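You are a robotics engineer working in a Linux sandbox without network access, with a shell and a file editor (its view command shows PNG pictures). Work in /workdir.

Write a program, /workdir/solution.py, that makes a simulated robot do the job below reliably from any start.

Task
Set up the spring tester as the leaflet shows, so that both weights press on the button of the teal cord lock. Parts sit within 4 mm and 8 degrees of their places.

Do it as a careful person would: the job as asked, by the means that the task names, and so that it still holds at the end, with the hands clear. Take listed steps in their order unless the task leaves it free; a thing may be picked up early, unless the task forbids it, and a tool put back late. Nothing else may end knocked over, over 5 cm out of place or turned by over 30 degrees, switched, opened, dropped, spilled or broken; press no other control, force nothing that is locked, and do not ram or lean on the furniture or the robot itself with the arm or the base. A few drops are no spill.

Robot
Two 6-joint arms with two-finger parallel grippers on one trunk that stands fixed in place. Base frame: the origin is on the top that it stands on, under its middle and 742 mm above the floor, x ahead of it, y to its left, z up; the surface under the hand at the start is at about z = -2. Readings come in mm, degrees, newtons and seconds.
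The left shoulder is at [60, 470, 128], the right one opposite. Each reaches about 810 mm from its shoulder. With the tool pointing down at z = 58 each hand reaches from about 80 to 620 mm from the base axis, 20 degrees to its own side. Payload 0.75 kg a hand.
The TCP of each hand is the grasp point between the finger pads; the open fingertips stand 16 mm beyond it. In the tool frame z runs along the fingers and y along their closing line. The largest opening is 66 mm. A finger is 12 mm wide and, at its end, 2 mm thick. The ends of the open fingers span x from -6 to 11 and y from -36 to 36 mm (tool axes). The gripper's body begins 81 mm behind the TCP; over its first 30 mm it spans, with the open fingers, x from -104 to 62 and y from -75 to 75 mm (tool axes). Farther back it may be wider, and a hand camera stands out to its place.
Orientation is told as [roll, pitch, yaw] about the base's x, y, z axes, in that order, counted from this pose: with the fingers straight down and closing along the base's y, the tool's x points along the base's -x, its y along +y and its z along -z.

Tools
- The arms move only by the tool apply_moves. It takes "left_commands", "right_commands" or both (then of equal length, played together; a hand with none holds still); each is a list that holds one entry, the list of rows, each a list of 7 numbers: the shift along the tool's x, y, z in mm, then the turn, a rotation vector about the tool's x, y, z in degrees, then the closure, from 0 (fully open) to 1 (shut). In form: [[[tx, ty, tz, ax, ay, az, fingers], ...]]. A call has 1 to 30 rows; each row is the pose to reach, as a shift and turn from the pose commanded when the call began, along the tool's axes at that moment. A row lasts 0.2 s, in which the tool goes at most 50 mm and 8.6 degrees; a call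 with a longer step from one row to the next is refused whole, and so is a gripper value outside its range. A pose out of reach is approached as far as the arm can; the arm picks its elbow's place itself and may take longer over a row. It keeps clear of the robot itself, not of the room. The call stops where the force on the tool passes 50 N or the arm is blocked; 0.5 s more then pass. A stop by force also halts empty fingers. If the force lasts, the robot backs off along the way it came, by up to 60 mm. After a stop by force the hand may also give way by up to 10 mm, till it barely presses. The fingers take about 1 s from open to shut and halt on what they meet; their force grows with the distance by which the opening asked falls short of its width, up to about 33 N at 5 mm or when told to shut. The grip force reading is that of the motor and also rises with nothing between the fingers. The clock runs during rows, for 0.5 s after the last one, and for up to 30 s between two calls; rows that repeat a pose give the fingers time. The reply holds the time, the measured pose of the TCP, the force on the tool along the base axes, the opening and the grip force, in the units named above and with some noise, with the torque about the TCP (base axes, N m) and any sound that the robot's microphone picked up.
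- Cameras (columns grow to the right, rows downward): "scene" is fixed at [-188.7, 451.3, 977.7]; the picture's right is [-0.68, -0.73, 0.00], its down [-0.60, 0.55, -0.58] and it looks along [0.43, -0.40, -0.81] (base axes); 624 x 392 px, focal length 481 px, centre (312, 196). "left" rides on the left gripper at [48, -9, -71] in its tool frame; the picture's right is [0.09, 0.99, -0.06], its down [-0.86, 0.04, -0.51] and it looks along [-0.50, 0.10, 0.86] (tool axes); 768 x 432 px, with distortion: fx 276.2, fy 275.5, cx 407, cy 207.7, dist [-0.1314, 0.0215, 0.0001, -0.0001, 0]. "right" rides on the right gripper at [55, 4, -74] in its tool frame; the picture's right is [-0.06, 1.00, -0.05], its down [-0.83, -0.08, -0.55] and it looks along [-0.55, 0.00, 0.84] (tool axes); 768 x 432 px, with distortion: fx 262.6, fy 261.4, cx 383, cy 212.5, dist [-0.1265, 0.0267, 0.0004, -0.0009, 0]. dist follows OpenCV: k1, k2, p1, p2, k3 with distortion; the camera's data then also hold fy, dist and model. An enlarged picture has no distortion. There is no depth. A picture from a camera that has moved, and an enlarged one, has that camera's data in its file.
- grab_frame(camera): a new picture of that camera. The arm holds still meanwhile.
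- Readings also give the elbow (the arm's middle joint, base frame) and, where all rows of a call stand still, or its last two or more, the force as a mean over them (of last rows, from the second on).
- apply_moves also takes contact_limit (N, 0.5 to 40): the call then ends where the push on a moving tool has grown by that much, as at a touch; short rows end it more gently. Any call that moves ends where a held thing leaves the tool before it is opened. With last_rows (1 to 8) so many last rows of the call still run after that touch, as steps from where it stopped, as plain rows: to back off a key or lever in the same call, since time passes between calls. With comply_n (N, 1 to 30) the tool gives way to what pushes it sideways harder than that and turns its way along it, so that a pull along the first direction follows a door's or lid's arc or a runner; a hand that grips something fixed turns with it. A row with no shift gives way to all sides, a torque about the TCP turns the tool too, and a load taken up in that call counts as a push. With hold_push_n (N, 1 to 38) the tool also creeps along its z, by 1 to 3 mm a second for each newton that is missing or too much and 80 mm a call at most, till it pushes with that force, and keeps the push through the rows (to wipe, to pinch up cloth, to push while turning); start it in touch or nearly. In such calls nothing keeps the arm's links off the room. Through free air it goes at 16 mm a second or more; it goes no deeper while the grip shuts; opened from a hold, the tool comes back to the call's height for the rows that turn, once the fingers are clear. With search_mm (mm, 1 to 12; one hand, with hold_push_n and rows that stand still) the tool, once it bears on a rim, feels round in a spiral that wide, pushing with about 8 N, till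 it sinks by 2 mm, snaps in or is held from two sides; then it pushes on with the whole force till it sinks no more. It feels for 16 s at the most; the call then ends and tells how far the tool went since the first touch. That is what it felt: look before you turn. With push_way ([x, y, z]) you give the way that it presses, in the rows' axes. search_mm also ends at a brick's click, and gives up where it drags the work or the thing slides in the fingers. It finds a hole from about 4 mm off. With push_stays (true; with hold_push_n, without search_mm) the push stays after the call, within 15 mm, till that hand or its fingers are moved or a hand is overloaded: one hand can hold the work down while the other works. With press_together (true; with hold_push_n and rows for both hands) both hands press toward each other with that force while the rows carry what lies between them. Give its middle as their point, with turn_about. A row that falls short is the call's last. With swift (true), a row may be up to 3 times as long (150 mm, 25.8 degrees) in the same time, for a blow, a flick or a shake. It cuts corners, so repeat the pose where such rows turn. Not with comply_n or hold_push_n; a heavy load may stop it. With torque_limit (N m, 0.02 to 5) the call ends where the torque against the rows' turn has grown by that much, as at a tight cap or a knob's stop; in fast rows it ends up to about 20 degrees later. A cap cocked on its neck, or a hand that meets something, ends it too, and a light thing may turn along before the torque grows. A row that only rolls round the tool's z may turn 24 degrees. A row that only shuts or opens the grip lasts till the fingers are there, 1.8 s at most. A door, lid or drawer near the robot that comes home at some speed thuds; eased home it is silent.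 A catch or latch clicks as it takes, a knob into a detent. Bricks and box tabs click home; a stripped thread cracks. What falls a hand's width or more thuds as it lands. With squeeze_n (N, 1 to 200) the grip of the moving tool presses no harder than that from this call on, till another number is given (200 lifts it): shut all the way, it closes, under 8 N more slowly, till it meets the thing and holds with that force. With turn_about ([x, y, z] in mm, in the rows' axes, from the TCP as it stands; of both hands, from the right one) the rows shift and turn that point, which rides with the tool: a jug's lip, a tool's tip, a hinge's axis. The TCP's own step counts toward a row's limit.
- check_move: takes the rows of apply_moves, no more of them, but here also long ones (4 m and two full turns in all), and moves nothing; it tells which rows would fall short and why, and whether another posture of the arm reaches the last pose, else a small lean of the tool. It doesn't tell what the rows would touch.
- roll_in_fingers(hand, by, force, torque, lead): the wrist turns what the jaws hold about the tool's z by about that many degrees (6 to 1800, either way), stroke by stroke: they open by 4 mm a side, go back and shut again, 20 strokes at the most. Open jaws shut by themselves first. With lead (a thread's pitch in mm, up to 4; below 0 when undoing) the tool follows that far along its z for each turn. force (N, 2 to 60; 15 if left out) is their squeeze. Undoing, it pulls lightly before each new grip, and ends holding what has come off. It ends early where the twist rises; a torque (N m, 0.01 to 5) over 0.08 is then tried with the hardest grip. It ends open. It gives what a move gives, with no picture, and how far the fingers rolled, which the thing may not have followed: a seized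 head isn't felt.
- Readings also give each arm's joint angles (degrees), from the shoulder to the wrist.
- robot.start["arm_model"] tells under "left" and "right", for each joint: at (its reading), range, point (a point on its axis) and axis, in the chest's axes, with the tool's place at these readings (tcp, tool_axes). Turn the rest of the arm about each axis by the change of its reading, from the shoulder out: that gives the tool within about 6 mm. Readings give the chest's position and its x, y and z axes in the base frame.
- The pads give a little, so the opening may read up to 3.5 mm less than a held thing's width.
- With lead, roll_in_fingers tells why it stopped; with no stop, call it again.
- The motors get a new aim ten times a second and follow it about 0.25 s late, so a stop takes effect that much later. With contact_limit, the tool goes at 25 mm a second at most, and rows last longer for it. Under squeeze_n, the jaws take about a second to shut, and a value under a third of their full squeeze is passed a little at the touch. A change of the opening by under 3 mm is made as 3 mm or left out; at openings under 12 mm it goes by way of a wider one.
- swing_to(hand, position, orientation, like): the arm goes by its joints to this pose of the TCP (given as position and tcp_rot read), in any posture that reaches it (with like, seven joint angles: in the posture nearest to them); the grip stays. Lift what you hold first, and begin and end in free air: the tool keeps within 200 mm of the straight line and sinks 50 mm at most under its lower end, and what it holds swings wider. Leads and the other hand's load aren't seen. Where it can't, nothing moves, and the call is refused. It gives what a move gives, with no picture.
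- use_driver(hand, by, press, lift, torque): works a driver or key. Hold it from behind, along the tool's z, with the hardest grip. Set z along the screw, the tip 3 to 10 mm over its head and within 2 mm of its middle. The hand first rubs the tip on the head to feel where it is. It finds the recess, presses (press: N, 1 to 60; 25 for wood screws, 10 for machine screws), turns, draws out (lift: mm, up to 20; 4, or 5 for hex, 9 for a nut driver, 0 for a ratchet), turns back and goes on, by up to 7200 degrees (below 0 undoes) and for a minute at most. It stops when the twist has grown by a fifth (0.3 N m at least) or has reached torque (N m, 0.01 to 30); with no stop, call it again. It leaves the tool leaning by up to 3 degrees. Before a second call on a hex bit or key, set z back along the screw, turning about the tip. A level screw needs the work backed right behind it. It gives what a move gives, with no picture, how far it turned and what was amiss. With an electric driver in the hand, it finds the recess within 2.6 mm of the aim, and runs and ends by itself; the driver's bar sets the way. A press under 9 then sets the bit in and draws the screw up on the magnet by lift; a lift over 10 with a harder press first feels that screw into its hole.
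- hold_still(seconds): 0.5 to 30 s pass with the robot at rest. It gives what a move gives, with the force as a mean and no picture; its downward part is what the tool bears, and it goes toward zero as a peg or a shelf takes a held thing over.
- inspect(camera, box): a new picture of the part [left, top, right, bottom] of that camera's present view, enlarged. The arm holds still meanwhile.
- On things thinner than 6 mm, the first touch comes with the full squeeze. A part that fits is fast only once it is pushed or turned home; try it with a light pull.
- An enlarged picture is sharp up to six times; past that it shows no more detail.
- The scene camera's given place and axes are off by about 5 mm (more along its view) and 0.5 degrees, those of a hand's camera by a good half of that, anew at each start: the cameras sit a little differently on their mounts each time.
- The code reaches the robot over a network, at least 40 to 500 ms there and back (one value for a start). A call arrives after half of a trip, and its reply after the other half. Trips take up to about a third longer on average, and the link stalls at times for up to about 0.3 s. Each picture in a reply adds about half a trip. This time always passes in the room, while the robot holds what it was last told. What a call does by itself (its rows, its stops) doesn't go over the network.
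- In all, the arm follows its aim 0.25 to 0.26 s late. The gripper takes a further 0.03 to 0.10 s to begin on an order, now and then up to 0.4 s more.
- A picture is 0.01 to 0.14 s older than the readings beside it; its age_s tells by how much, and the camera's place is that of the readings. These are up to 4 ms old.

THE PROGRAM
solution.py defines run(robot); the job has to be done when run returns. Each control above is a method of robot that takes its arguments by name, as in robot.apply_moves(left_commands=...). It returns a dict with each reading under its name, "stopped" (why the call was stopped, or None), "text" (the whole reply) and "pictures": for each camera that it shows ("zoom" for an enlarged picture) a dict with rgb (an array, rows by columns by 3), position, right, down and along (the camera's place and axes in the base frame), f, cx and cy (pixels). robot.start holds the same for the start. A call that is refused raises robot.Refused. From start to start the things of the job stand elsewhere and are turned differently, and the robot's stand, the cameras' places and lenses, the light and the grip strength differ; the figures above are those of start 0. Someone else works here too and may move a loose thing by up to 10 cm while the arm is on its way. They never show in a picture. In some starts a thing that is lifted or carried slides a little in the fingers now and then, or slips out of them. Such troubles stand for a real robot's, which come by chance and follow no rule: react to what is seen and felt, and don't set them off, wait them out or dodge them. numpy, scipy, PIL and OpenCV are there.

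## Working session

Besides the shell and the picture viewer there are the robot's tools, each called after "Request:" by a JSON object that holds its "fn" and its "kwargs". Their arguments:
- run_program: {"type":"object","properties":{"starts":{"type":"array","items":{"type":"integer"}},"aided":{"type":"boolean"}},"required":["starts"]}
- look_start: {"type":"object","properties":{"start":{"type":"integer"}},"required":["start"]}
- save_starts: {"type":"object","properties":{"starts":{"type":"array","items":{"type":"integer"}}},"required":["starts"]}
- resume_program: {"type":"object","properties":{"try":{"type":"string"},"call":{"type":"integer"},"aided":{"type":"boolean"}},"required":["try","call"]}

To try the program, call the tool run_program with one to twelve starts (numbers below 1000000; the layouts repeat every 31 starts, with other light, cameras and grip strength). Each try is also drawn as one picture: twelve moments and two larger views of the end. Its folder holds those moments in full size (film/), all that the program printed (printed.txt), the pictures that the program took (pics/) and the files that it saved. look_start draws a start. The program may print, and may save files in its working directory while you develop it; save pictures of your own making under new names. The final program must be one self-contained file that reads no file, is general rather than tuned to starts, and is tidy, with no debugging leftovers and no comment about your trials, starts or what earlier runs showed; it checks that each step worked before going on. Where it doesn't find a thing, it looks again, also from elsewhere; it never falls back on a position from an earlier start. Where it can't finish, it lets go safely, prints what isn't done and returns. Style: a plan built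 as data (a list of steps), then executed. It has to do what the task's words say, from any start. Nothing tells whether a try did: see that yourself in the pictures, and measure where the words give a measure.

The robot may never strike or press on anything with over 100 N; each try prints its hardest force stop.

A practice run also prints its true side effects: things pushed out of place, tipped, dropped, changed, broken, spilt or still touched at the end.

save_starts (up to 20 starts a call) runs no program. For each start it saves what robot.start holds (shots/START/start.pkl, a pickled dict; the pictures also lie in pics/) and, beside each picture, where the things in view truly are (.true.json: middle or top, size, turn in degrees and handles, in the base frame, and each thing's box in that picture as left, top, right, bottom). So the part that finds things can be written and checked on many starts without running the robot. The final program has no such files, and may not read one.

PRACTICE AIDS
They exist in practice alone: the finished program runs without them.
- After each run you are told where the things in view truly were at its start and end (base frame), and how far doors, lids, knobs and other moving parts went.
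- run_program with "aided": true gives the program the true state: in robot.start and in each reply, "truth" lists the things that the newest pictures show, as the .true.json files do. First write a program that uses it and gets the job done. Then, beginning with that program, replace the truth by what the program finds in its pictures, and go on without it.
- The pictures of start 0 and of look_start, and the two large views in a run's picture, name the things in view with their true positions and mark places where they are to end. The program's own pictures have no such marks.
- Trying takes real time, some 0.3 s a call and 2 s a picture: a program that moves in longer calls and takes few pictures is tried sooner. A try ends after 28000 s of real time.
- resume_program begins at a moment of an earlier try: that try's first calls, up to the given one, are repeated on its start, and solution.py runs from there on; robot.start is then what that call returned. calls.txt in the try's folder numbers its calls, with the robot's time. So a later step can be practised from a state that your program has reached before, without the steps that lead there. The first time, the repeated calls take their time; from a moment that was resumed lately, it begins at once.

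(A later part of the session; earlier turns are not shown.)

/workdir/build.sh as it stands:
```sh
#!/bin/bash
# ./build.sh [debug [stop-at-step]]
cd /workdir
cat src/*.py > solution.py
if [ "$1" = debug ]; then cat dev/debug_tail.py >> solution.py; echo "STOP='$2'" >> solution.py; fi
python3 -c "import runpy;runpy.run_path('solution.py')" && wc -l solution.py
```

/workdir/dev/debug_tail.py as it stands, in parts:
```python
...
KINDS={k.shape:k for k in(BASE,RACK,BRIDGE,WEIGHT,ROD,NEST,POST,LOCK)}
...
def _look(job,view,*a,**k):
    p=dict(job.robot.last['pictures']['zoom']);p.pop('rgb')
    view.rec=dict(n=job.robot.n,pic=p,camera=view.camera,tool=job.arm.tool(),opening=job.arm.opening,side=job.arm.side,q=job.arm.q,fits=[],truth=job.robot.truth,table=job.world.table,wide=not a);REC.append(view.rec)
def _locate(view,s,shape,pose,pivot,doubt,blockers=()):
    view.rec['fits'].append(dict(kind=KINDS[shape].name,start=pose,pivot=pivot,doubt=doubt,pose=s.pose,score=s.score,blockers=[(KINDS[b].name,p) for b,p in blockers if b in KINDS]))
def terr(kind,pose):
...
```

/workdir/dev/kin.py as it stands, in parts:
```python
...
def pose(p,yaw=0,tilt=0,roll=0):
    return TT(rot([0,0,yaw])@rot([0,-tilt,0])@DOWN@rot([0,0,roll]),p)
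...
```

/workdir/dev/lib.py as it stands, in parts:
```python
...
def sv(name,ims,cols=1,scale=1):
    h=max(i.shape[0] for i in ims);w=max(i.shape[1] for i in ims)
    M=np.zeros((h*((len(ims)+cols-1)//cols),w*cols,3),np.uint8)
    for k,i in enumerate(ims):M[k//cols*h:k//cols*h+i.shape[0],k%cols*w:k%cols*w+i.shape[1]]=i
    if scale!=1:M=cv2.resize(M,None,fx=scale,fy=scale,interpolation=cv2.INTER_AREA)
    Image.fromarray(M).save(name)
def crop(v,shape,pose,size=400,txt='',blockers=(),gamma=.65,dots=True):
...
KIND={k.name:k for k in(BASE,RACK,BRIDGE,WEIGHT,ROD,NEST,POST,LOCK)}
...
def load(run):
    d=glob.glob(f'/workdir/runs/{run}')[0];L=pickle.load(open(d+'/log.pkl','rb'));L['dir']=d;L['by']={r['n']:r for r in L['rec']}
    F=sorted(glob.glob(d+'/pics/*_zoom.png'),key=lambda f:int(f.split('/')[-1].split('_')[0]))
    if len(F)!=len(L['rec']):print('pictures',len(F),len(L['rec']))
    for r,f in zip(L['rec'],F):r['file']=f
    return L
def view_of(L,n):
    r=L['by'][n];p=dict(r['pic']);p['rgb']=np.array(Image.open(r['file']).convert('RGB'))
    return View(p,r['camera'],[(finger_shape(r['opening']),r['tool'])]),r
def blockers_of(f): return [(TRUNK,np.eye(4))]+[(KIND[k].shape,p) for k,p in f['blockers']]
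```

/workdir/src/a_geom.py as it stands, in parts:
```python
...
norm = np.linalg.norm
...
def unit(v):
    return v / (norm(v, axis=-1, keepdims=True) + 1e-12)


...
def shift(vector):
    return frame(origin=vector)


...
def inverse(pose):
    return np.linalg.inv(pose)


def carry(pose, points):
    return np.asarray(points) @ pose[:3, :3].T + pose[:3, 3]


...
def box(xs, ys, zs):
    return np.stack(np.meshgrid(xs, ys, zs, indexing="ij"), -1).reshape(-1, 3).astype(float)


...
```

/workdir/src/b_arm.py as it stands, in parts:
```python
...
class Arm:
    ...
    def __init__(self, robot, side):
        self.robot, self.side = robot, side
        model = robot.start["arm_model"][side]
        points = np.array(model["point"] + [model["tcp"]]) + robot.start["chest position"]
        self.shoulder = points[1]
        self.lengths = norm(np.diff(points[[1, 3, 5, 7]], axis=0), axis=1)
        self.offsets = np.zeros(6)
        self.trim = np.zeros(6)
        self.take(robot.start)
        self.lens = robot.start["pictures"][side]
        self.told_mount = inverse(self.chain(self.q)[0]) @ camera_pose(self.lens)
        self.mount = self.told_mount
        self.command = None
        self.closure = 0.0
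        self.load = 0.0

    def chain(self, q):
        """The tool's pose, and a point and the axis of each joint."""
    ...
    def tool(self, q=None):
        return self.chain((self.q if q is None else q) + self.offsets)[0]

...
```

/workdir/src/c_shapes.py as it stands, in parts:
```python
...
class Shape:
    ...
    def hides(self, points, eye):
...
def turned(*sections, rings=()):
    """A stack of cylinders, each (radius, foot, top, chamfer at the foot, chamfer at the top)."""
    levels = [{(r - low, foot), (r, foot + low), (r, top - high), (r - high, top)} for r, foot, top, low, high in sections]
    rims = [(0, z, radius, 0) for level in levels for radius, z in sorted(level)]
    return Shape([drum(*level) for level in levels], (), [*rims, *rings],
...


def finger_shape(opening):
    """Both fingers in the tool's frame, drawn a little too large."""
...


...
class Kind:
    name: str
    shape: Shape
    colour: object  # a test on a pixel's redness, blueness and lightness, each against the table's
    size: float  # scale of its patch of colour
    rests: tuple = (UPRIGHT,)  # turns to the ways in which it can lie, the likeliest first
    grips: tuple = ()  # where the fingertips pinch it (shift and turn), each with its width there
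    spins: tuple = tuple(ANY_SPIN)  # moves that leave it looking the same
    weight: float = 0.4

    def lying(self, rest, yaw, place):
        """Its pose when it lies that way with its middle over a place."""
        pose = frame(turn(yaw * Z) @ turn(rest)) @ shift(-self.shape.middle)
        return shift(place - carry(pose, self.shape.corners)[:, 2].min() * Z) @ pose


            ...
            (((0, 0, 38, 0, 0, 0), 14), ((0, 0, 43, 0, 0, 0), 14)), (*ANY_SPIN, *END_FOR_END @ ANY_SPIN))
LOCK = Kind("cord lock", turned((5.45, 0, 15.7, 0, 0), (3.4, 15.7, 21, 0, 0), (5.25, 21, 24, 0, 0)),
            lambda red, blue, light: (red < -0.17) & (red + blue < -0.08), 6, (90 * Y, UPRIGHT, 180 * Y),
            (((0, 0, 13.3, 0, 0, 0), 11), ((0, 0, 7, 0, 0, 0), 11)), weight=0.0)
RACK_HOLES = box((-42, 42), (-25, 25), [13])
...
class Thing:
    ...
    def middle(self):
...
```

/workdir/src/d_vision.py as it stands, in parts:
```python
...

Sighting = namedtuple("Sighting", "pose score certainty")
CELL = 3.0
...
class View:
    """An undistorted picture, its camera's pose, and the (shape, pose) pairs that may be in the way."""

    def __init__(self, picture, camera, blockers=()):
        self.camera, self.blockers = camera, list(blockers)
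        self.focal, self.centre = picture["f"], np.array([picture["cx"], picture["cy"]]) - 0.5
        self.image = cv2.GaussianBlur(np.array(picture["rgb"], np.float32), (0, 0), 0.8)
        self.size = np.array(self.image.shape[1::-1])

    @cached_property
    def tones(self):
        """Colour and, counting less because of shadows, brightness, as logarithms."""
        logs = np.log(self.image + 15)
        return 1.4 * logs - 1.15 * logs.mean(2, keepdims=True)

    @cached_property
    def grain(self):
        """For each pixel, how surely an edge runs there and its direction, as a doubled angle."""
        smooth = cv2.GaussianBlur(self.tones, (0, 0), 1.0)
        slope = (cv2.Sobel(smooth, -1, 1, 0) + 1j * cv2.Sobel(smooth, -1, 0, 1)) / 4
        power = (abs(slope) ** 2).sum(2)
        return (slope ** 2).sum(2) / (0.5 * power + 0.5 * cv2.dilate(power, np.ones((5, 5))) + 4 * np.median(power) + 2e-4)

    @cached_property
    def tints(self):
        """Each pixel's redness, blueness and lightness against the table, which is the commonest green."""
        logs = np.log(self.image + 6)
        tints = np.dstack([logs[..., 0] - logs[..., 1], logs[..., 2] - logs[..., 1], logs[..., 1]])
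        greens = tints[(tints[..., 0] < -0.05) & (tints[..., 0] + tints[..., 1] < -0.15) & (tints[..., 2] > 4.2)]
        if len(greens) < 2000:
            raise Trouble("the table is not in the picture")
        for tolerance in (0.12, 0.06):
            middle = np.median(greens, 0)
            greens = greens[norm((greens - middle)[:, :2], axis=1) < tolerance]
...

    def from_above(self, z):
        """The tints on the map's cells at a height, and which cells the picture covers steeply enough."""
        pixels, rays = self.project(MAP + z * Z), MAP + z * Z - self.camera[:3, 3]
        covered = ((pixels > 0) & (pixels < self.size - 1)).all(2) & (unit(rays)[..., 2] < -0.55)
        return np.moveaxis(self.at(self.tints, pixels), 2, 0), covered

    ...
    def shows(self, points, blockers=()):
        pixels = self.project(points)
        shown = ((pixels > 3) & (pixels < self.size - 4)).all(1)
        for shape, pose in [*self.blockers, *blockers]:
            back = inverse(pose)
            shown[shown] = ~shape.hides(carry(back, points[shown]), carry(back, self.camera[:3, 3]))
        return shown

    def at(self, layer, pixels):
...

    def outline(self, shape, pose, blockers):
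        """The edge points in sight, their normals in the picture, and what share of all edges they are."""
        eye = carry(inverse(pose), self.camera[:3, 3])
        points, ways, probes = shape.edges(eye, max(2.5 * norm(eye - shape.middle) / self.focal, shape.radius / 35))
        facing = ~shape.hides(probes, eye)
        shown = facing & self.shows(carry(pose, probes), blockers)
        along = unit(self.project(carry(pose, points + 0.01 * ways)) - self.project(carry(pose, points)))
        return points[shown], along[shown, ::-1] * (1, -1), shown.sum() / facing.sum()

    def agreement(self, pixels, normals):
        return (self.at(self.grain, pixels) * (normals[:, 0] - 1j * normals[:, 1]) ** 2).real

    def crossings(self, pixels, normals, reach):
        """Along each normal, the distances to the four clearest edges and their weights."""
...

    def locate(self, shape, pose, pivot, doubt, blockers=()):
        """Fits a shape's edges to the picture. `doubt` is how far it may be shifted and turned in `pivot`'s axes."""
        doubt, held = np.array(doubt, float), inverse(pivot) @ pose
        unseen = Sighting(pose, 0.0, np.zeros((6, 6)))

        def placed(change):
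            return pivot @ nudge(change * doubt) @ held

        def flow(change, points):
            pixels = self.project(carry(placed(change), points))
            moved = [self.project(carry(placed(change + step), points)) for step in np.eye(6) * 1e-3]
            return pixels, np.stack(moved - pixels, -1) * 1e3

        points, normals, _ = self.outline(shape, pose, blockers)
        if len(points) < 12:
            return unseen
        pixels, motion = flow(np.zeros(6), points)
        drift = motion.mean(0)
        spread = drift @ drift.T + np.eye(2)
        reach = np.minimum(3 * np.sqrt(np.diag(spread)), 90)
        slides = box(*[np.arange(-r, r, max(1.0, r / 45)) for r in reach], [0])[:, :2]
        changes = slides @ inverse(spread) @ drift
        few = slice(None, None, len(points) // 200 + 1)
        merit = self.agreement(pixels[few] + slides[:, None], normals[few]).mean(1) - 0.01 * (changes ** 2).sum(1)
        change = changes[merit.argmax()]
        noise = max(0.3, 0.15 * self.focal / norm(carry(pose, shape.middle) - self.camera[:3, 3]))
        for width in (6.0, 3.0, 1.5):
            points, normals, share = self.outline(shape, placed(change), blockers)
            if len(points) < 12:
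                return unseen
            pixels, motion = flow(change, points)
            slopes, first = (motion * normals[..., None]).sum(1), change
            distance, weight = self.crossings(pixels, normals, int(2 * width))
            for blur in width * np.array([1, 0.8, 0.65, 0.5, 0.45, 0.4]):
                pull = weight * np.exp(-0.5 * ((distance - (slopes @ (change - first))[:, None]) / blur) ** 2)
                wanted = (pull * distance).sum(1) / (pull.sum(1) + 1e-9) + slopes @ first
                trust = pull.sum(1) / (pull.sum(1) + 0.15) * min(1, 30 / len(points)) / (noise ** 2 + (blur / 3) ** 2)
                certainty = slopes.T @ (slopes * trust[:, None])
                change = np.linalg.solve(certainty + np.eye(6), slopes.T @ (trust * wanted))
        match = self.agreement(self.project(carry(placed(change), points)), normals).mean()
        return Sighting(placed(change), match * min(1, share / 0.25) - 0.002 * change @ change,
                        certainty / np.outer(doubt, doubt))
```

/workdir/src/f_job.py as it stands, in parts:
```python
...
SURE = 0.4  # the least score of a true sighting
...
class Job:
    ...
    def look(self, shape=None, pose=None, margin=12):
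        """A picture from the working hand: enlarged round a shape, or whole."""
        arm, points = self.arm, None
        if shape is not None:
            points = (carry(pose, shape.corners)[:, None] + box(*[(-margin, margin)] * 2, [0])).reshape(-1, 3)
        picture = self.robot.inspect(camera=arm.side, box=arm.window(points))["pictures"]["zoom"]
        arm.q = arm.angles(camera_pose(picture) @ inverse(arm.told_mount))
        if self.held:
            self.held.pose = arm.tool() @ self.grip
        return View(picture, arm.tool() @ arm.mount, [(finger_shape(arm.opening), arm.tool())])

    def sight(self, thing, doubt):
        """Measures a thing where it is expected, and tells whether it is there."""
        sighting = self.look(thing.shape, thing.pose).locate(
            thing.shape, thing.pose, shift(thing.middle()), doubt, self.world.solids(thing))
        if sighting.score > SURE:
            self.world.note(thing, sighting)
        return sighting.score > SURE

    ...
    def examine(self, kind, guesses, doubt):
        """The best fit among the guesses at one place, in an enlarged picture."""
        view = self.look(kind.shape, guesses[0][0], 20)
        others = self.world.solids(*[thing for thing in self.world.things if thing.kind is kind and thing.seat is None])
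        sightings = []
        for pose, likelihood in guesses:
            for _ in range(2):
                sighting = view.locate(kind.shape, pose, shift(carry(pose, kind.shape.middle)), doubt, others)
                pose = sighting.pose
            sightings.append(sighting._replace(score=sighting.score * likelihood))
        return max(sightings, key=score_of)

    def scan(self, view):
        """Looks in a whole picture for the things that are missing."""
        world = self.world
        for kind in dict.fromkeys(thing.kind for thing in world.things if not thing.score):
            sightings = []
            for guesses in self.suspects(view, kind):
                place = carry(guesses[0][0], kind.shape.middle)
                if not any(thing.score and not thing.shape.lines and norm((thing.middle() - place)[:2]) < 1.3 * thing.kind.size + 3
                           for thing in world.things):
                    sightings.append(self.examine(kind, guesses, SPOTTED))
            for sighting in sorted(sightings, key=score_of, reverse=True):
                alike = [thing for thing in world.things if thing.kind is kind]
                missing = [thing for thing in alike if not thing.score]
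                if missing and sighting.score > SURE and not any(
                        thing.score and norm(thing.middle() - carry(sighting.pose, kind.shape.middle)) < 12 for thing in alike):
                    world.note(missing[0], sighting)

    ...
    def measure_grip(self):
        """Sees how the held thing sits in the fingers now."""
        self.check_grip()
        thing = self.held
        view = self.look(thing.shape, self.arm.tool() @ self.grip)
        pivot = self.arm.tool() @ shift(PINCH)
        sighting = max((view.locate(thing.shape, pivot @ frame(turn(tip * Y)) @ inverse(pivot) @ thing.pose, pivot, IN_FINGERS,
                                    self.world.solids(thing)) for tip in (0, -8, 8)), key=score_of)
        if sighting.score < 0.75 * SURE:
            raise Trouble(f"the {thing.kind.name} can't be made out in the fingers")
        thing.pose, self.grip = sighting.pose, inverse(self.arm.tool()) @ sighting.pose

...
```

View /workdir/v/a.png

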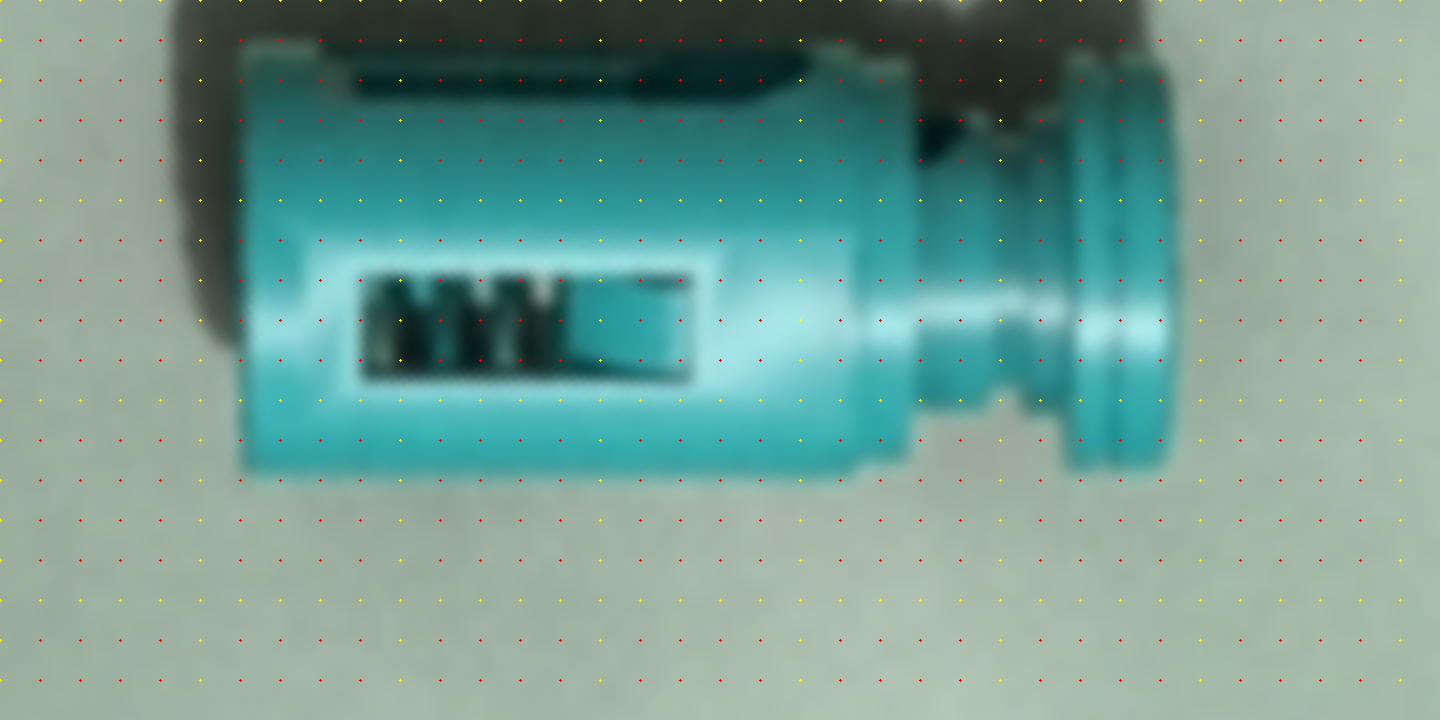

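```bash
cd /workdir && cat > tools/ed.py <<'E'
def ed(f,*pairs):
    f='/workdir/'+f;s=open(f).read()
    for a,b in zip(pairs[::2],pairs[1::2]):
        assert s.count(a)==1,(s.count(a),a)
        s=s.replace(a,b)
    open(f,'w').write(s)
E
python3 - <<'E'
exec(open('/workdir/tools/ed.py').read())
ed('src/c_shapes.py',"turned((5.45, 0, 15.7, 0, 0), (3.4, 15.7, 21, 0, 0), (5.25, 21, 24, 0, 0))","turned((5.3, 0, 15.3, 0, 0), (5, 15.3, 16.7, 0, 0), (3.6, 16.7, 20.6, 0, 0), (5.15, 20.6, 23.2, 0, 0))")
ed('src/d_vision.py',"facing = ~shape.hides(probes, eye)","facing = ~shape.hides(probes, eye) & (norm(np.cross(ways, unit(points - eye)), axis=1) > 0.4)")
E
cat > dev/refit.py <<'E'
exec(open('/workdir/dev/lib.py').read())
ims=[]
for a in sys.argv[1:]:
    if '_' in a:L=load(a);continue
    v,r=view_of(L,int(a));S=[]
    for f in r['fits']:
        sh=KIND[f['kind']].shape;s=v.locate(sh,f['start'],f['pivot'],f['doubt'],blockers_of(f));S.append(s)
    print(a,[(round(float(f['score']),2),round(float(s.score),2)) for f,s in zip(r['fits'],S)]);s=max(S,key=score_of);print('  ',carry(s.pose,sh.middle),s.pose[:3,2])
    ims.append(crop(v,sh,s.pose,300,a,blockers_of(f)));v.image=np.dstack([abs(v.grain).clip(0,1)*255]*3);ims.append(crop(v,sh,s.pose,300,a,blockers_of(f),gamma=1))
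sv('/workdir/v/a.png',ims,min(6,len(ims)),.85)
E
python3 dev/refit.py 011_start2 88 94 102
```

```text
88 [(0.2, 0.22), (0.21, 0.3), (0.22, 0.27), (0.29, 0.27), (0.21, 0.24), (0.23, 0.27), (0.26, 0.21), (0.29, 0.25)]
   [329.92 -78.3   -0.13] [ 0.59  0.81 -0.  ]
94 [(0.27, 0.4), (0.29, 0.41), (0.29, 0.4), (0.28, 0.39), (0.22, 0.18), (0.23, 0.25), (0.14, 0.22), (0.21, 0.24)]
   [327.99 -80.25  -1.17] [ 0.59  0.81 -0.  ]
102 [(0.25, 0.18), (0.24, 0.25), (0.44, 0.48), (0.48, 0.47), (0.1, 0.09), (0.11, 0.1), (0.11, 0.13), (0.15, 0.13)]
   [328.67 -81.29  -0.04] [-0.58 -0.81  0.  ]
```

View /workdir/v/a.png

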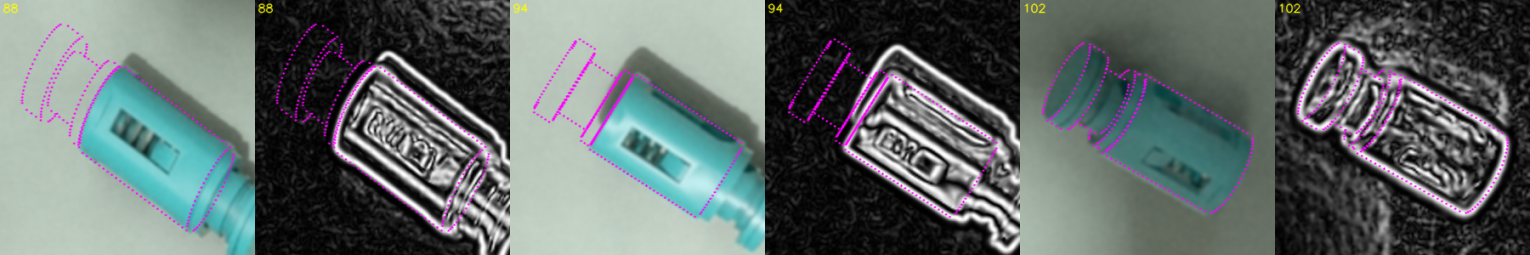

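```bash
cd /workdir && python3 - <<'E'
exec(open('/workdir/tools/ed.py').read())
s=open('/workdir/src/d_vision.py').read()
a=s.index('    @cached_property\n    def tints');b=s.index('    def from_above')
ed('src/d_vision.py',s[a:b],'''    @cached_property
    def tints(self):
        """Each pixel's redness, blueness and lightness."""
        logs = np.log(self.image + 6)
        return np.dstack([logs[..., 0] - logs[..., 1], logs[..., 2] - logs[..., 1], logs[..., 1]])

    def find_green(self):
        """Takes the table's tint from the commonest green in the picture."""
        red, blue, light = np.moveaxis(self.tints, 2, 0)
        greens = self.tints[(red < -0.05) & (red + blue < -0.15) & (light > 4.2)]
        for tolerance in (0.12, 0.06):
            if len(greens) > 5000:
                self.green = np.append(np.median(greens[:, :2], 0), np.percentile(greens[:, 2], 70))
                greens = greens[norm((greens - self.green)[:, :2], axis=1) < tolerance]
        return self.green

''',
'''    """An undistorted picture, its camera's pose, and the (shape, pose) pairs that may be in the way."""

    def __init__(self, picture, camera, blockers=()):
        self.camera, self.blockers = camera, list(blockers)''','''    """An undistorted picture, its camera's pose, the fingers' shape and pose, and the table's tint."""

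    def __init__(self, picture, camera, fingers, green):
        self.camera, self.fingers, self.green = camera, fingers, green''',
"[*self.blockers, *blockers]","[self.fingers, *blockers]",
"np.moveaxis(self.at(self.tints, pixels), 2, 0)","np.moveaxis(self.at(self.tints, pixels) - self.green, 2, 0)",
'''    def agreement(self, pixels, normals):
        return (self.at(self.grain, pixels) * (normals[:, 0] - 1j * normals[:, 1]) ** 2).real

''','',
'''    def locate(self, shape, pose, pivot, doubt, blockers=()):
        """Fits a shape's edges to the picture. `doubt` is how far it may be shifted and turned in `pivot`'s axes."""
        doubt, held = np.array(doubt, float), inverse(pivot) @ pose
        unseen = Sighting(pose, 0.0, np.zeros((6, 6)))
''','''    def locate(self, kind, pose, pivot, doubt, blockers=()):
        """Fits a thing's edges to the picture. `doubt` is how far it may be shifted and turned in `pivot`'s axes."""
        shape, doubt, held = kind.shape, np.array(doubt, float), inverse(pivot) @ pose
        unseen = Sighting(pose, 0.0, np.zeros((6, 6)))
        coloured = np.ones(self.size[::-1], bool)
        if kind.plain:
            coloured = cv2.dilate(np.uint8(kind.colour(*np.moveaxis(self.tints - self.green, 2, 0))), np.ones((7, 7))) > 0

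        def agreement(pixels, normals):
            along = (self.at(self.grain, pixels) * (normals[:, 0] - 1j * normals[:, 1]) ** 2).real
            return np.where(self.at(coloured, pixels), along + 0.15 * kind.plain, -0.6)
''',
"merit = self.agreement(","merit = agreement(","match = self.agreement(","match = agreement(")
ed('src/c_shapes.py',"    weight: float = 0.4\n","    weight: float = 0.4\n    plain: bool = False  # whether it has its colour all over\n","weight=0.0)","weight=0.0, plain=True)")
ed('src/b_arm.py',"        self.load = 0.0\n","        self.load = 0.0\n        self.green = np.array([-0.15, -0.15, 5.2])  # the table's tint in this hand's camera\n")
ed('src/f_job.py',"""        return View(picture, arm.tool() @ arm.mount, [(finger_shape(arm.opening), arm.tool())])
""","""        view = View(picture, arm.tool() @ arm.mount, (finger_shape(arm.opening), arm.tool()), arm.green)
        if shape is None:
            arm.green = view.find_green()
        return view
""","            thing.shape, thing.pose, shift(thing.middle())","            thing.kind, thing.pose, shift(thing.middle())","view.locate(kind.shape, pose","view.locate(kind, pose","view.locate(thing.shape, pivot","view.locate(thing.kind, pivot")
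ed('dev/debug_tail.py',"kind=KINDS[shape].name","kind=shape.name","wide=not a)","wide=not a,green=view.green)")
ed('dev/lib.py',"[(finger_shape(r['opening']),r['tool'])])","(finger_shape(r['opening']),r['tool']),r.get('green',np.array([-.13,-.1,5.2])))")
ed('dev/refit.py',"v.locate(sh,","v.locate(KIND[f['kind']],")
E
python3 dev/refit.py 011_start2 88 94 102
```

```text
88 [(0.2, 0.39), (0.21, 0.39), (0.22, 0.3), (0.29, 0.62), (0.21, 0.35), (0.23, 0.42), (0.26, 0.34), (0.29, 0.25)]
   [325.35 -84.61  -0.89] [-0.6 -0.8  0. ]
94 [(0.27, 0.26), (0.29, 0.24), (0.29, 0.54), (0.28, 0.54), (0.22, 0.2), (0.23, 0.23), (0.14, 0.21), (0.21, 0.22)]
   [324.17 -87.24   1.73] [-0.59 -0.81  0.01]
102 [(0.25, 0.4), (0.24, 0.4), (0.44, 0.63), (0.48, 0.62), (0.1, 0.09), (0.11, 0.1), (0.11, 0.08), (0.15, 0.09)]
   [328.67 -81.29  -0.04] [-0.58 -0.81  0.  ]
```

View /workdir/v/a.png

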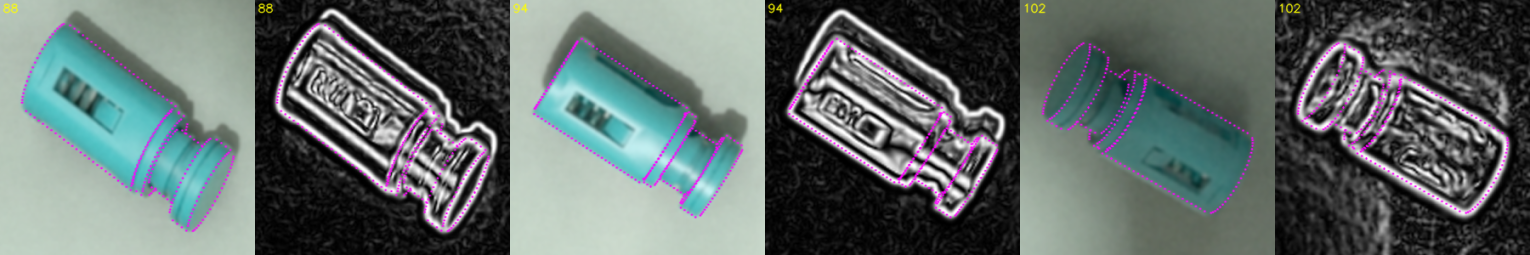

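```bash
cd /workdir && python3 - <<'E'
exec(open('/workdir/tools/ed.py').read())
s=open('/workdir/src/d_vision.py').read()
a=s.index("        points, normals, _ = self.outline(shape, pose, blockers)");b=s.index("        noise = max")
ed('src/d_vision.py',s[a:b],'''        def slid(change):
            """The best plain shift of the outline across the picture, and its merit."""
            points, normals, _ = self.outline(shape, placed(change), blockers)
            if len(points) < 12:
                return -np.inf, change
            few = slice(None, None, len(points) // 160 + 1)
            pixels, motion = flow(change, points[few])
            drift = motion.mean(0) * (1, 1, 1, 0, 0, 0)
            spread = drift @ drift.T + np.eye(2)
            reach = np.minimum(3 * np.sqrt(np.diag(spread)), 70)
            slides = box(*[np.arange(-r, r, max(1.0, r / 35)) for r in reach], [0])[:, :2]
            changes = change + slides @ inverse(spread) @ drift
            merit = agreement(pixels + slides[:, None], normals[few]).mean(1) - 0.008 * (changes ** 2).sum(1)
            return merit.max(), changes[merit.argmax()]

        loosest = 3 + doubt[3:].argmax()
        turns = (0, -0.6, 0.6, -1.2, 1.2, -2, 2) if doubt[loosest] > 2.5 else (0,)
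        change = max((slid(np.eye(6)[loosest] * amount) for amount in turns), key=lambda option: option[0])[1]
''',
'"pose score certainty"','"pose score share certainty"',"Sighting(pose, 0.0, np","Sighting(pose, 0.0, 0.0, np","0.002 * change @ change,\n","0.002 * change @ change, share,\n")
ed('src/f_job.py','''            for _ in range(2):
                sighting = view.locate(kind, pose, shift(carry(pose, kind.shape.middle)), doubt, others)
                pose = sighting.pose
            sightings.append(sighting._replace(score=sighting.score * likelihood))''','''            sighting = view.locate(kind, pose, shift(carry(pose, kind.shape.middle)), doubt, others)
            if sighting.score > 0.2:
                sighting = view.locate(kind, sighting.pose, shift(carry(sighting.pose, kind.shape.middle)), doubt, others)
            sightings.append(sighting._replace(score=sighting.score * likelihood * min(1, sighting.share / 0.55)))''',
"if missing and sighting.score > SURE and","if missing and sighting.score > SURE + 0.08 and")
E
python3 dev/refit.py 011_start2 88 94 102; ./build.sh debug
cat > tools/log.sh <<'E'
#!/bin/bash
# log.sh RUN [from-step-prefix] [to-step-prefix]
awk -v a="STEP ${2:-nest}" -v b="STEP ${3:-zzz}" 'index($0,a)==1{p=1} index($0,b)==1{p=0} p' /workdir/runs/$1/debug.txt | sed 's/  */ /g; s/\[ /[/g' | cut -c1-170
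E
chmod +x tools/log.sh
```

```text
88 [(0.2, 0.39), (0.21, 0.4), (0.22, 0.6), (0.29, 0.61), (0.21, 0.41), (0.23, 0.43), (0.26, 0.33), (0.29, 0.25)]
   [325.34 -84.6   -0.88] [-0.6 -0.8  0. ]
94 [(0.27, 0.25), (0.29, 0.24), (0.29, 0.55), (0.28, 0.54), (0.22, 0.2), (0.23, 0.23), (0.14, 0.21), (0.21, 0.22)]
   [324.23 -87.28   1.91] [-0.59 -0.81  0.01]
102 [(0.25, 0.4), (0.24, 0.4), (0.44, 0.63), (0.48, 0.62), (0.1, 0.09), (0.11, 0.1), (0.11, 0.07), (0.15, 0.12)]
   [328.67 -81.29  -0.04] [-0.58 -0.81  0.  ]
1321 solution.py
```

Request:
{"fn": "run_program", "kwargs": {"starts": [2], "aided": true}}

```text
start 2: the program ran to its end; ended at 565 s after 309 calls; force stops 0; side effects: none; picture: runs/012_start2/film.png
truly, at the start (base frame, mm): tester base middle [170.0, -63.0, 6.0], turned -48.0 degrees; brass nest middle [381.0, 81.0, 5.0], turned -73.0 degrees; cord lock middle [322.0, -85.0, 2.0], turned 53.0 degrees; tester post middle [231.0, 282.0, 39.0], turned 127.0 degrees; tester post middle [280.0, 272.0, 39.0], turned 54.0 degrees; guide bridge middle [377.0, -110.0, 4.0], turned 77.0 degrees; push rod middle [175.0, 75.0, 42.0], turned 157.0 degrees; ring weight middle [331.0, -36.0, 6.0], turned 6.0 degrees; ring weight middle [212.0, -189.0, 6.0], turned -50.0 degrees; teal lock button middle [315.0, -94.0, 2.0], slid to -0.0 (shut 0.0, open 4.0); tester rack middle [248.0, 236.0, 8.0], turned -101.0 degrees; large lock barrel middle [283.0, -335.0, 22.0], turned -98.0 degrees; large lock barrel middle [263.0, -367.0, 22.0], turned -158.0 degrees; barrel rack middle [263.0, -367.0, 6.0], turned -123.0 degrees; leaflet middle [607.0, 55.0, 129.0], turned -91.0 degrees; large lock barrel middle [242.0, -399.0, 22.0], turned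 -113.0 degrees
truly, at the end (base frame, mm): tester base middle [170.0, -63.0, 6.0], turned -48.0 degrees; brass nest middle [170.0, -63.0, 17.0], turned -106.0 degrees; cord lock middle [169.0, -63.0, 25.0], turned 87.0 degrees; tester post middle [230.0, 282.0, 39.0], turned 128.0 degrees; tester post middle [141.0, -32.0, 35.0], turned 18.0 degrees; guide bridge middle [377.0, -110.0, 4.0], turned 77.0 degrees; push rod middle [175.0, 75.0, 42.0], turned 157.0 degrees; ring weight middle [331.0, -36.0, 6.0], turned 6.0 degrees; ring weight middle [212.0, -189.0, 6.0], turned -50.0 degrees; large lock barrel middle [242.0, -399.0, 22.0], turned -113.0 degrees; large lock barrel middle [263.0, -367.0, 22.0], turned -158.0 degrees; large lock barrel middle [283.0, -335.0, 22.0], turned -98.0 degrees; leaflet middle [520.0, -528.0, 129.0], turned -101.0 degrees; barrel rack middle [263.0, -367.0, 6.0], turned -123.0 degrees; tester rack middle [247.0, 236.0, 8.0], turned -101.0 degrees
truly, parts that move: teal lock button slides from 0 (shut) to 4 (open) mm: -0 at the start, -0 to 0.3 on the way, -0 at the end
cord lock into the nest, button up: the cord lock is not seen in its seat
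first post into the base: the post caught on the rim
second post into the base: the left arm has no clear way
second post into the base: the left arm has no clear way
second post into the base: the left arm has no clear way
second post into the base: the left arm has no clear way
second post into the base: the left arm has no clear way
Not done: second post into the base; bridge onto the posts; push rod through the bridge; first weight onto the rod; second weight onto the rod; take both hands away
```

```bash
cd /workdir && tools/log.sh 012_start2 | head -130
```

```text
STEP nest into the base's pocket call 115 t 236.7 cpu 42
 plan nest left 0.9 lean 8.0 [-52. -46. 74. 2. 54. -2.] None 0.3 s
 go 116 right [320. -423. 330.] [11. -93. 75. -3. 110. 14.] off [0.1 1. -0.2]
 go 118 left [383. 82. 49.] [-51. -49. 72. 2. 58. -2.] off [2. 1.9 0.6]
 sight 119 nest True 0.76 [0.86 3.62 5.76 0.41 0.07 0.07] at [383.5 86. 9.5] z[-0.01 0. 1. ] err [2.5 5. 4.5]
 plan nest left 0.6 lean 8.0 [-51. -47. 74. 2. 55. -2.] None 0.3 s
 settle 1 [-0.38 0.23 -0.84] [-0.07 0. 0.16]
 line 121 [0.86 0.29 0.93] [1.2, -0.9, -0.1]
 settle 1 [0.37 0.37 -0.08] [0.03 0.04 0.04]
 grip 126 [0.8, 0.79, 0.8] [0.47 1.03 -0.05 -0.23 0.14 -0.04] 23.0 at [384.4 86.6 36.3] z[-0.01 -0. 1. ] err [2.4 4.6 5.3]
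 go 127 left [174. -61. 55.] [-79. -41. 57. 1. 66. 3.] off [-0.2 0.8 0.8]
 sight 128 base True 0.79 [0.24 0.23 1.13 0.45 -0.51 0.12] at [174.5 -60.4 6.9] z[-0.01 -0.01 1. ] err [4.5 2.6 0.9]
 grip 129 [0.75, 0.74, 0.74] [-0.04 0.01 0.14 -0.06 0.09 0.01] 23.0 at [173.9 -60.3 38.4] z[-0. -0. 1.] err [4.9 1.7 1.4]
 line 130 [1.11 2. 0.3 ] [-1.5, 7.2, -2.0]
 line 131 [1.55 -0.43 -0.32] [2.2, -8.6, -0.5]
 sight 132 base True 0.82 [0.26 0.07 0. 0.02 -0.02 -0. ] at [174.7 -60.3 6.9] z[-0.01 -0.01 1. ] err [4.7 2.7 0.9]
 grip 133 [0.74, 0.73, 0.74] [0.02 0.01 -0.05 -0.07 0.01 0.01] 23.0 at [176. -61.1 26.8] z[-0.01 -0.01 1. ] err [5. 1.9 0.8]
 settle 7 [-0.05 0.38 0.25] [0.04 0.1 0.04]
 line 141 [-0.27 0.41 -0.24] [-2.1, 9.0, -1.8]
 home 142 [0.06 -0.38 -0.17] [1.7, -7.2, 2.6]
 sight 146 base True 0.81 [-0.25 0.59 -0.15 0.06 0.02 -0.01] at [174.5 -59.7 6.7] z[-0.01 -0.01 1. ] err [4.5 3.3 0.7]
 sight 147 nest True 0.71 [-0.26 0.08 0.1 0.48 0.32 0.01] at [174.4 -60.8 17.8] z[-0. -0.01 1. ] err [4.4 2.2 0.8]
STEP cord lock into the nest, button up call 147 t 288.3 cpu 45
 plan cord lock left 6.7 lean 23.0 [-59. -21. 30. -21. 72. 78.] (array([374.2 , 140.2 , 2.05]), array([-0.71, -0.71, 0. ])) 8.0 s
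 go 149 left [325. -83. 41.] [-59. -23. 28. -21. 76. 76.] off [0.2 0. 0. ]
 sight 150 cord lock True 0.77 [1.91 -0.52 4.19 0.13 -0.09 0.56] at [328.3 -82. 3. ] z[-0.58 -0.81 0.01] err [6.3 3. 1. ]
 plan cord lock left 5.6 lean 23.0 [-59. -21. 29. -21. 73. 77.] (array([374.2 , 140.2 , 2.05]), array([-0.71, -0.71, 0. ])) 8.2 s
 settle 1 [0.48 -0.66 1.1 ] [-0.15 -0.36 0.39]
 line 152 [-1.3 0.33 -1.07] [-0.3, -1.2, -0.1]
 settle 5 [-0.2 -0.17 -1.01] [-0.15 0.01 0.16]
 grip 161 [0.78, 0.76, 0.77] [0.43 0.18 -2.19 0.04 1.92 0.08] 10.1 at [328.4 -80.3 27.5] z[-0.59 -0.81 -0.03] err [5.4 3.7 2.5]
 go 162 left [366. 132. 44.] [-39. -50. 79. -25. 66. 113.] off [-1. 0.8 -2.6]
 grip 163 [0.77, 0.76, 0.76] [0.08 -0.02 -0.1 0. 0.1 0.01] 10.1 at [367.4 135. 29.5] z[-0.71 -0.71 -0. ] err [2.4 4. 4.5]
 line 164 [0.99 -1.08 1.24] [-2.5, 1.2, 1.1]
 settle 6 [0.19 -0.61 1.05] [-0.14 -0.04 -0.03]
 line 171 [0.41 -0.72 5.06] [-2.6, 2.9, 7.0]
 home 172 [0.6 -0.81 4.95] [-2.0, 2.4, 10.0]
 plan cord lock left 4.4 lean 60.0 [-71. -32. 68. 53. 88. -128.] None 0.4 s
 go 176 left [358. 122. 44.] [-70. -35. 69. 53. 90. -126.] off [0.5 3.6 -3.7]
 sight 177 cord lock True 0.83 [-2.24 -1.05 -1.64 0.34 -0.33 0.2 ] at [366.9 132.6 5.4] z[-0.7 -0.71 -0. ] err [0.9 3.6 3.4]
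 plan cord lock left 3.8 lean 53.0 [-69. -35. 70. 48. 84. -126.] None 0.3 s
 settle 3 [0.46 0.71 -1.36] [0.2 0.03 -0.09]
 line 181 [0.29 1.29 0.41] [-2.7, 2.7, 1.2]
 settle 6 [0.52 0.81 0.4 ] [-0.03 -0.01 -0.01]
 grip 191 [0.63, 0.62, 0.38] [-0.27 -0.34 -0.3 -0.22 0.17 -0.18] 9.8 at [365.9 132.1 31.4] z[-0.7 -0.71 0. ] err [-0.1 3.1 3.4]
 go 193 left [184. -55. 63.] [-65. -39. 59. -37. 71. -76.] off [-1.8 -0.1 -1.9]
 sight 194 base True 0.89 [0.78 -1.95 0.49 -0.1 -0.2 -0.08] at [175.2 -61.7 7.2] z[-0.01 -0.01 1. ] err [5.2 1.3 1.2]
 grip 195 [0.25, 0.39, 0.27] [-1.29 0.16 2.22 0.03 -1.79 0.02] 9.8 at [172.8 -60.3 44.3] z[-0.04 -0.02 1. ] err [4.8 1.7 -1.7]
 line 196 [-1.63 0.56 -2.45] [1.2, -1.9, 0.2]
 line 197 [-1.08 -1.72 -0.31] [-0.2, -1.9, 0.3]
 sight 198 base True 0.89 [-0.4 0.82 0.19 0.01 0.01 0.08] at [174.8 -60.9 7.4] z[-0.01 -0.01 1. ] err [4.8 2.1 1.4]
 grip 199 [0.27, 0.29, 0.62] [-0.04 -0.03 2.91 0.17 8.42 0.11] 9.8 at [171.4 -65. 34.5] z[0.11 0.07 0.99] err [2.4 0. -3.5]
 settle 5 [-0.13 -0.21 -0.72] [-0.08 -0.06 0.04]
 line 205 [0.18 -0.41 2.49] [-2.3, 2.1, 1.0]
 home 206 [0.09 -0.54 2.42] [-0.7, 2.9, 3.4]
 sight 210 base True 0.9 [-0.24 -0.37 -0.27 0.02 -0.01 -0.04] at [174.6 -61.2 7.1] z[-0.01 -0.01 1. ] err [4.6 1.8 1.1]
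 sight 211 cord lock False -0.61 [1.26 0.25 5.18 -0.25 0.03 -0. ] at [175.9 -61.4 34.1] z[-0.01 0. 1. ] err [56.9 19.6 29.1]
 TROUBLE 211 the cord lock is not seen in its seat
 plan cord lock left 1.1 lean 8.0 [-81. -37. 52. 9. 72. -61.] None 0.5 s
 go 213 left [175. -62. 81.] [-81. -39. 48. 9. 77. -61.] off [1.4 1.9 2.1]
 sight 214 cord lock False -0.6 [0.06 0.05 0.14 0.03 0.03 0.01] at [174.7 -61.6 29. ] z[-0.01 -0. 1. ] err [55.7 19.4 24. ]
 SEEK cord lock
 go 216 left [202. 40. 267.] [-74. -65. 55. 3. 90. -8.] off [-0.5 -0.2 -1. ]
 examine 218 cord lock 0.57 at [123.4 -79.5 7.1] z[-0.01 0. 1. ] err [4.4 1.5 2.1]
 plan cord lock left 1.6 lean -0.0 [-85. -31. 43. 2. 77. 55.] None 0.5 s
 go 220 left [121. -82. 59.] [-85. -32. 40. 2. 82. 55.] off [2.3 1.1 -1.4]
 sight 221 cord lock True 0.65 [0.92 -0.9 -2.15 0.18 0. 0.03] at [124.3 -80.4 5. ] z[-0.01 -0. 1. ] err [5.3 0.6 -0. ]
 sight 222 base True 0.82 [0.47 0.16 -0.53 0.24 0.11 -0.03] at [175.1 -61.1 6.6] z[-0.01 -0.01 1. ] err [5.1 1.9 0.6]
 plan cord lock left 1.3 lean -0.0 [-85. -30. 43. 2. 77. 55.] None 0.4 s
 settle 1 [0.85 -0.35 0.13] [0.13 0.23 0.07]
 line 224 [0.87 -0.49 -0.48] [1.1, -7.1, 0.5]
 settle 2 [-0.12 -0.69 -0.27] [0.19 -0.01 -0.02]
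 grip 230 [0.78, 0.77, 0.76] [0.32 -0.36 0.59 0.18 0.31 -0.01] 9.8 at [123.5 -78.5 36.4] z[-0.01 -0.01 1. ] err [5.5 0.5 -0.6]
 go 231 left [174. -66. 70.] [-79. -34. 42. 2. 82. 18.] off [0.3 -0.3 -0.4]
 sight 232 base True 0.85 [-0.54 0.28 0.33 -0.34 0.09 0.14] at [174.5 -60.8 6.9] z[-0.01 -0.01 1. ] err [4.5 2.2 0.9]
 grip 233 [0.81, 0.81, 0.78] [0.01 -0.01 -0. -0.02 0.21 -0. ] 9.8 at [175.1 -61.7 48.4] z[-0.01 -0.01 1. ] err [4.1 1.3 0.4]
 line 234 [0.54 -0.33 -1.81] [1.1, -4.2, -1.4]
 line 235 [-0.02 -0.26 -0.59] [1.1, -8.0, -0.2]
 sight 236 base True 0.89 [0.66 -1.1 -0.02 -0.07 -0.06 -0.04] at [175.2 -61.9 6.9] z[-0.01 -0. 1. ] err [5.2 1.1 0.9]
 grip 237 [0.77, 0.77, 0.72] [-0.09 0.01 0.26 -0.08 0.15 0. ] 9.8 at [174.6 -62. 36.1] z[-0.01 -0.01 1. ] err [4.6 1. 0.1]
 settle 0 [-0.32 -0.03 0.14] [0.06 0.03 0.25]
 line 238 [-0.99 1.04 -0.76] [0.5, -2.8, -0.6]
 home 239 [-0.98 0.54 -0.96] [-0.4, 0.9, 2.0]
 sight 243 base True 0.86 [-0.67 1.4 0.07 0.04 0.03 0.03] at [174.5 -60.5 7. ] z[-0.01 -0.01 1. ] err [4.5 2.5 1. ]
 sight 244 cord lock True 0.81 [0.3 -0.24 1.31 -0.78 -0.12 -0.01] at [174.3 -61.7 26.3] z[-0.01 0.01 1. ] err [5.3 1.3 1.3]
STEP first post into the base call 244 t 460.5 cpu 71
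 plan post left 0.5 lean 8.0 [-41. -85. 122. -2. 44. 22.] None 0.7 s
 go 245 left [279. 274. 102.] [-41. -90. 117. -2. 54. 22.] off [-0.7 -0.5 -1.2]
 sight 246 post True 0.7 [0.73 0.64 8.06 0.9 -0.13 0.15] at [279.4 275.3 43.3] z[-0.01 -0. 1. ] err [-0.6 3.3 4.3]
 sight 247 rack True 0.86 [1.14 0.1 7.89 0.77 0.37 0.29] at [247.6 238.4 11.4] z[-0. -0.01 1. ] err [-0.4 2.4 3.4]
 plan post left 0.1 lean 8.0 [-42. -86. 121. -1. 47. 21.] None 0.9 s
 settle 4 [0.55 -0.98 0.37] [-0.14 -0.06 -0.03]
 line 252 [2. -1.09 0.89] [2.6, -2.4, -0.9]
 settle 6 [-1.34 0.52 0.09] [0.04 0.28 -0.11]
 grip 262 [0.79, 0.78, 0.78] [0.6 -1.19 0.09 -0.56 -0.04 0.14] 12.9 at [278.4 276.2 85.7] z[-0.02 -0.01 1. ] err [-0.6 3.2 4.7]
 go 264 left [145. -30. 84.] [-81. -50. 66. -1. 66. 17.] off [2.7 0. 0.5]
 sight 265 base True 0.8 [0.63 0.03 -0.33 -0.27 -0.11 -0.11] at [175.2 -60.5 6.6] z[-0.01 -0. 1. ] err [5.2 2.5 0.6]
 grip 266 [0.68, 0.68, 0.68] [-0.01 0.01 0.06 0.13 0.06 -0.02] 12.9 at [148.2 -30.5 60.8] z[-0.01 -0. 1. ] err [4.2 1.5 0.8]
 line 267 [2.04 -0.07 -0.78] [0.3, -1.5, -1.6]
 line 268 [1.58 0.18 0.79] [0.2, -2.0, -0.2]
 sight 269 base True 0.82 [-0.18 0.28 -0.1 -0.01 -0.02 0.05] at [175. -60.2 6.5] z[-0.01 -0. 1. ] err [5. 2.8 0.5]
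 grip 270 [0.68, 0.67, 0.67] [-0.02 -0.02 0.06 0.09 0.01 -0.01] 12.9 at [147.4 -30. 48.5] z[-0.01 0. 1. ] err [4.4 2. 0.5]
 settle 8 [-0.25 -1.05 1.04] [-0.2 0.09 -0.06]
 line 279 [1.16 -4.68 9.75] [0.0, 1.5, 5.1]
 line 280 [-0.14 0.09 -0.06] [-1.5, 4.0, -1.9]
 TROUBLE 280 the post caught on the rim
 go 282 left [145. -30. 83.] [-81. -50. 67. -0. 65. 17.] off [0.1 -1.5 0.9]
 sight 283 base True 0.8 [-0.13 -0.17 0.04 -0.14 0.02 -0.05] at [174.8 -60.4 6.6] z[-0.01 0. 1. ] err [4.8 2.6 0.6]
 grip 284 [0.69, 0.68, 0.69] [0.02 -0.03 -0.1 0.26 -0.05 -0.03] 12.9 at [145.7 -31.4 60.8] z[-0.01 0.01 1. ] err [3.7 1.6 0.8]
 line 285 [1.58 -1.94 1.03] [1.2, -6.0, -0.3]
 line 286 [0.59 -0.79 1.64] [-0.6, 3.6, -2.2]
 sight 287 base True 0.81 [0.09 0.03 0.1 -0. -0.03 0. ] at [174.9 -60.3 6.7] z[-0.01 0. 1. ] err [4.9 2.7 0.7]
 grip 288 [0.68, 0.67, 0.68] [-0.02 -0.01 0.05 0.07 0.06 -0. ] 12.9 at [146. -30.9 49.3] z[-0.01 0.01 1. ] err [4. 2.1 1.3]
 settle 8 [-0.26 -0.08 -0.01] [0.01 0.02 -0.25]
 line 297 [0.28 0.2 0.27] [0.8, -1.4, 0.9]
 home 298 [0.28 -0. 0.27] [-0.2, 0.9, 1.4]
 sight 302 base True 0.85 [-0.12 -0.05 -0.02 0.03 0.01 -0. ] at [174.8 -60.4 6.7] z[-0.01 0. 1. ] err [4.8 2.6 0.7]
 sight 303 post True 0.78 [-0.48 -0.04 0.39 0.58 0.13 0.01] at [145.5 -29.8 35.9] z[-0.01 -0.01 1. ] err [4.5 2.2 0.9]
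STEP second post into the base call 303 t 542.9 cpu 76
 plan post left 0.6 lean 8.0 [-43. -89. 127. -8. 50. 84.] None 0.6 s
 TROUBLE 303 the left arm has no clear way
 plan post left 0.7 lean 8.0 [-43. -89. 127. -8. 50. 84.] None 0.6 s
 TROUBLE 304 the left arm has no clear way
 plan post left 0.7 lean 8.0 [-43. -89. 127. -8. 50. 84.] None 0.6 s
 TROUBLE 305 the left arm has no clear way
 plan post left 0.7 lean 8.0 [-43. -89. 127. -8. 50. 84.] None 0.6 s
 TROUBLE 306 the left arm has no clear way
 plan post left 0.8 lean 8.0 [-43. -89. 127. -8. 50. 84.] None 0.6 s
 TROUBLE 307 the left arm has no clear way
STEP take both hands away call 307 t 557.1 cpu 81
```

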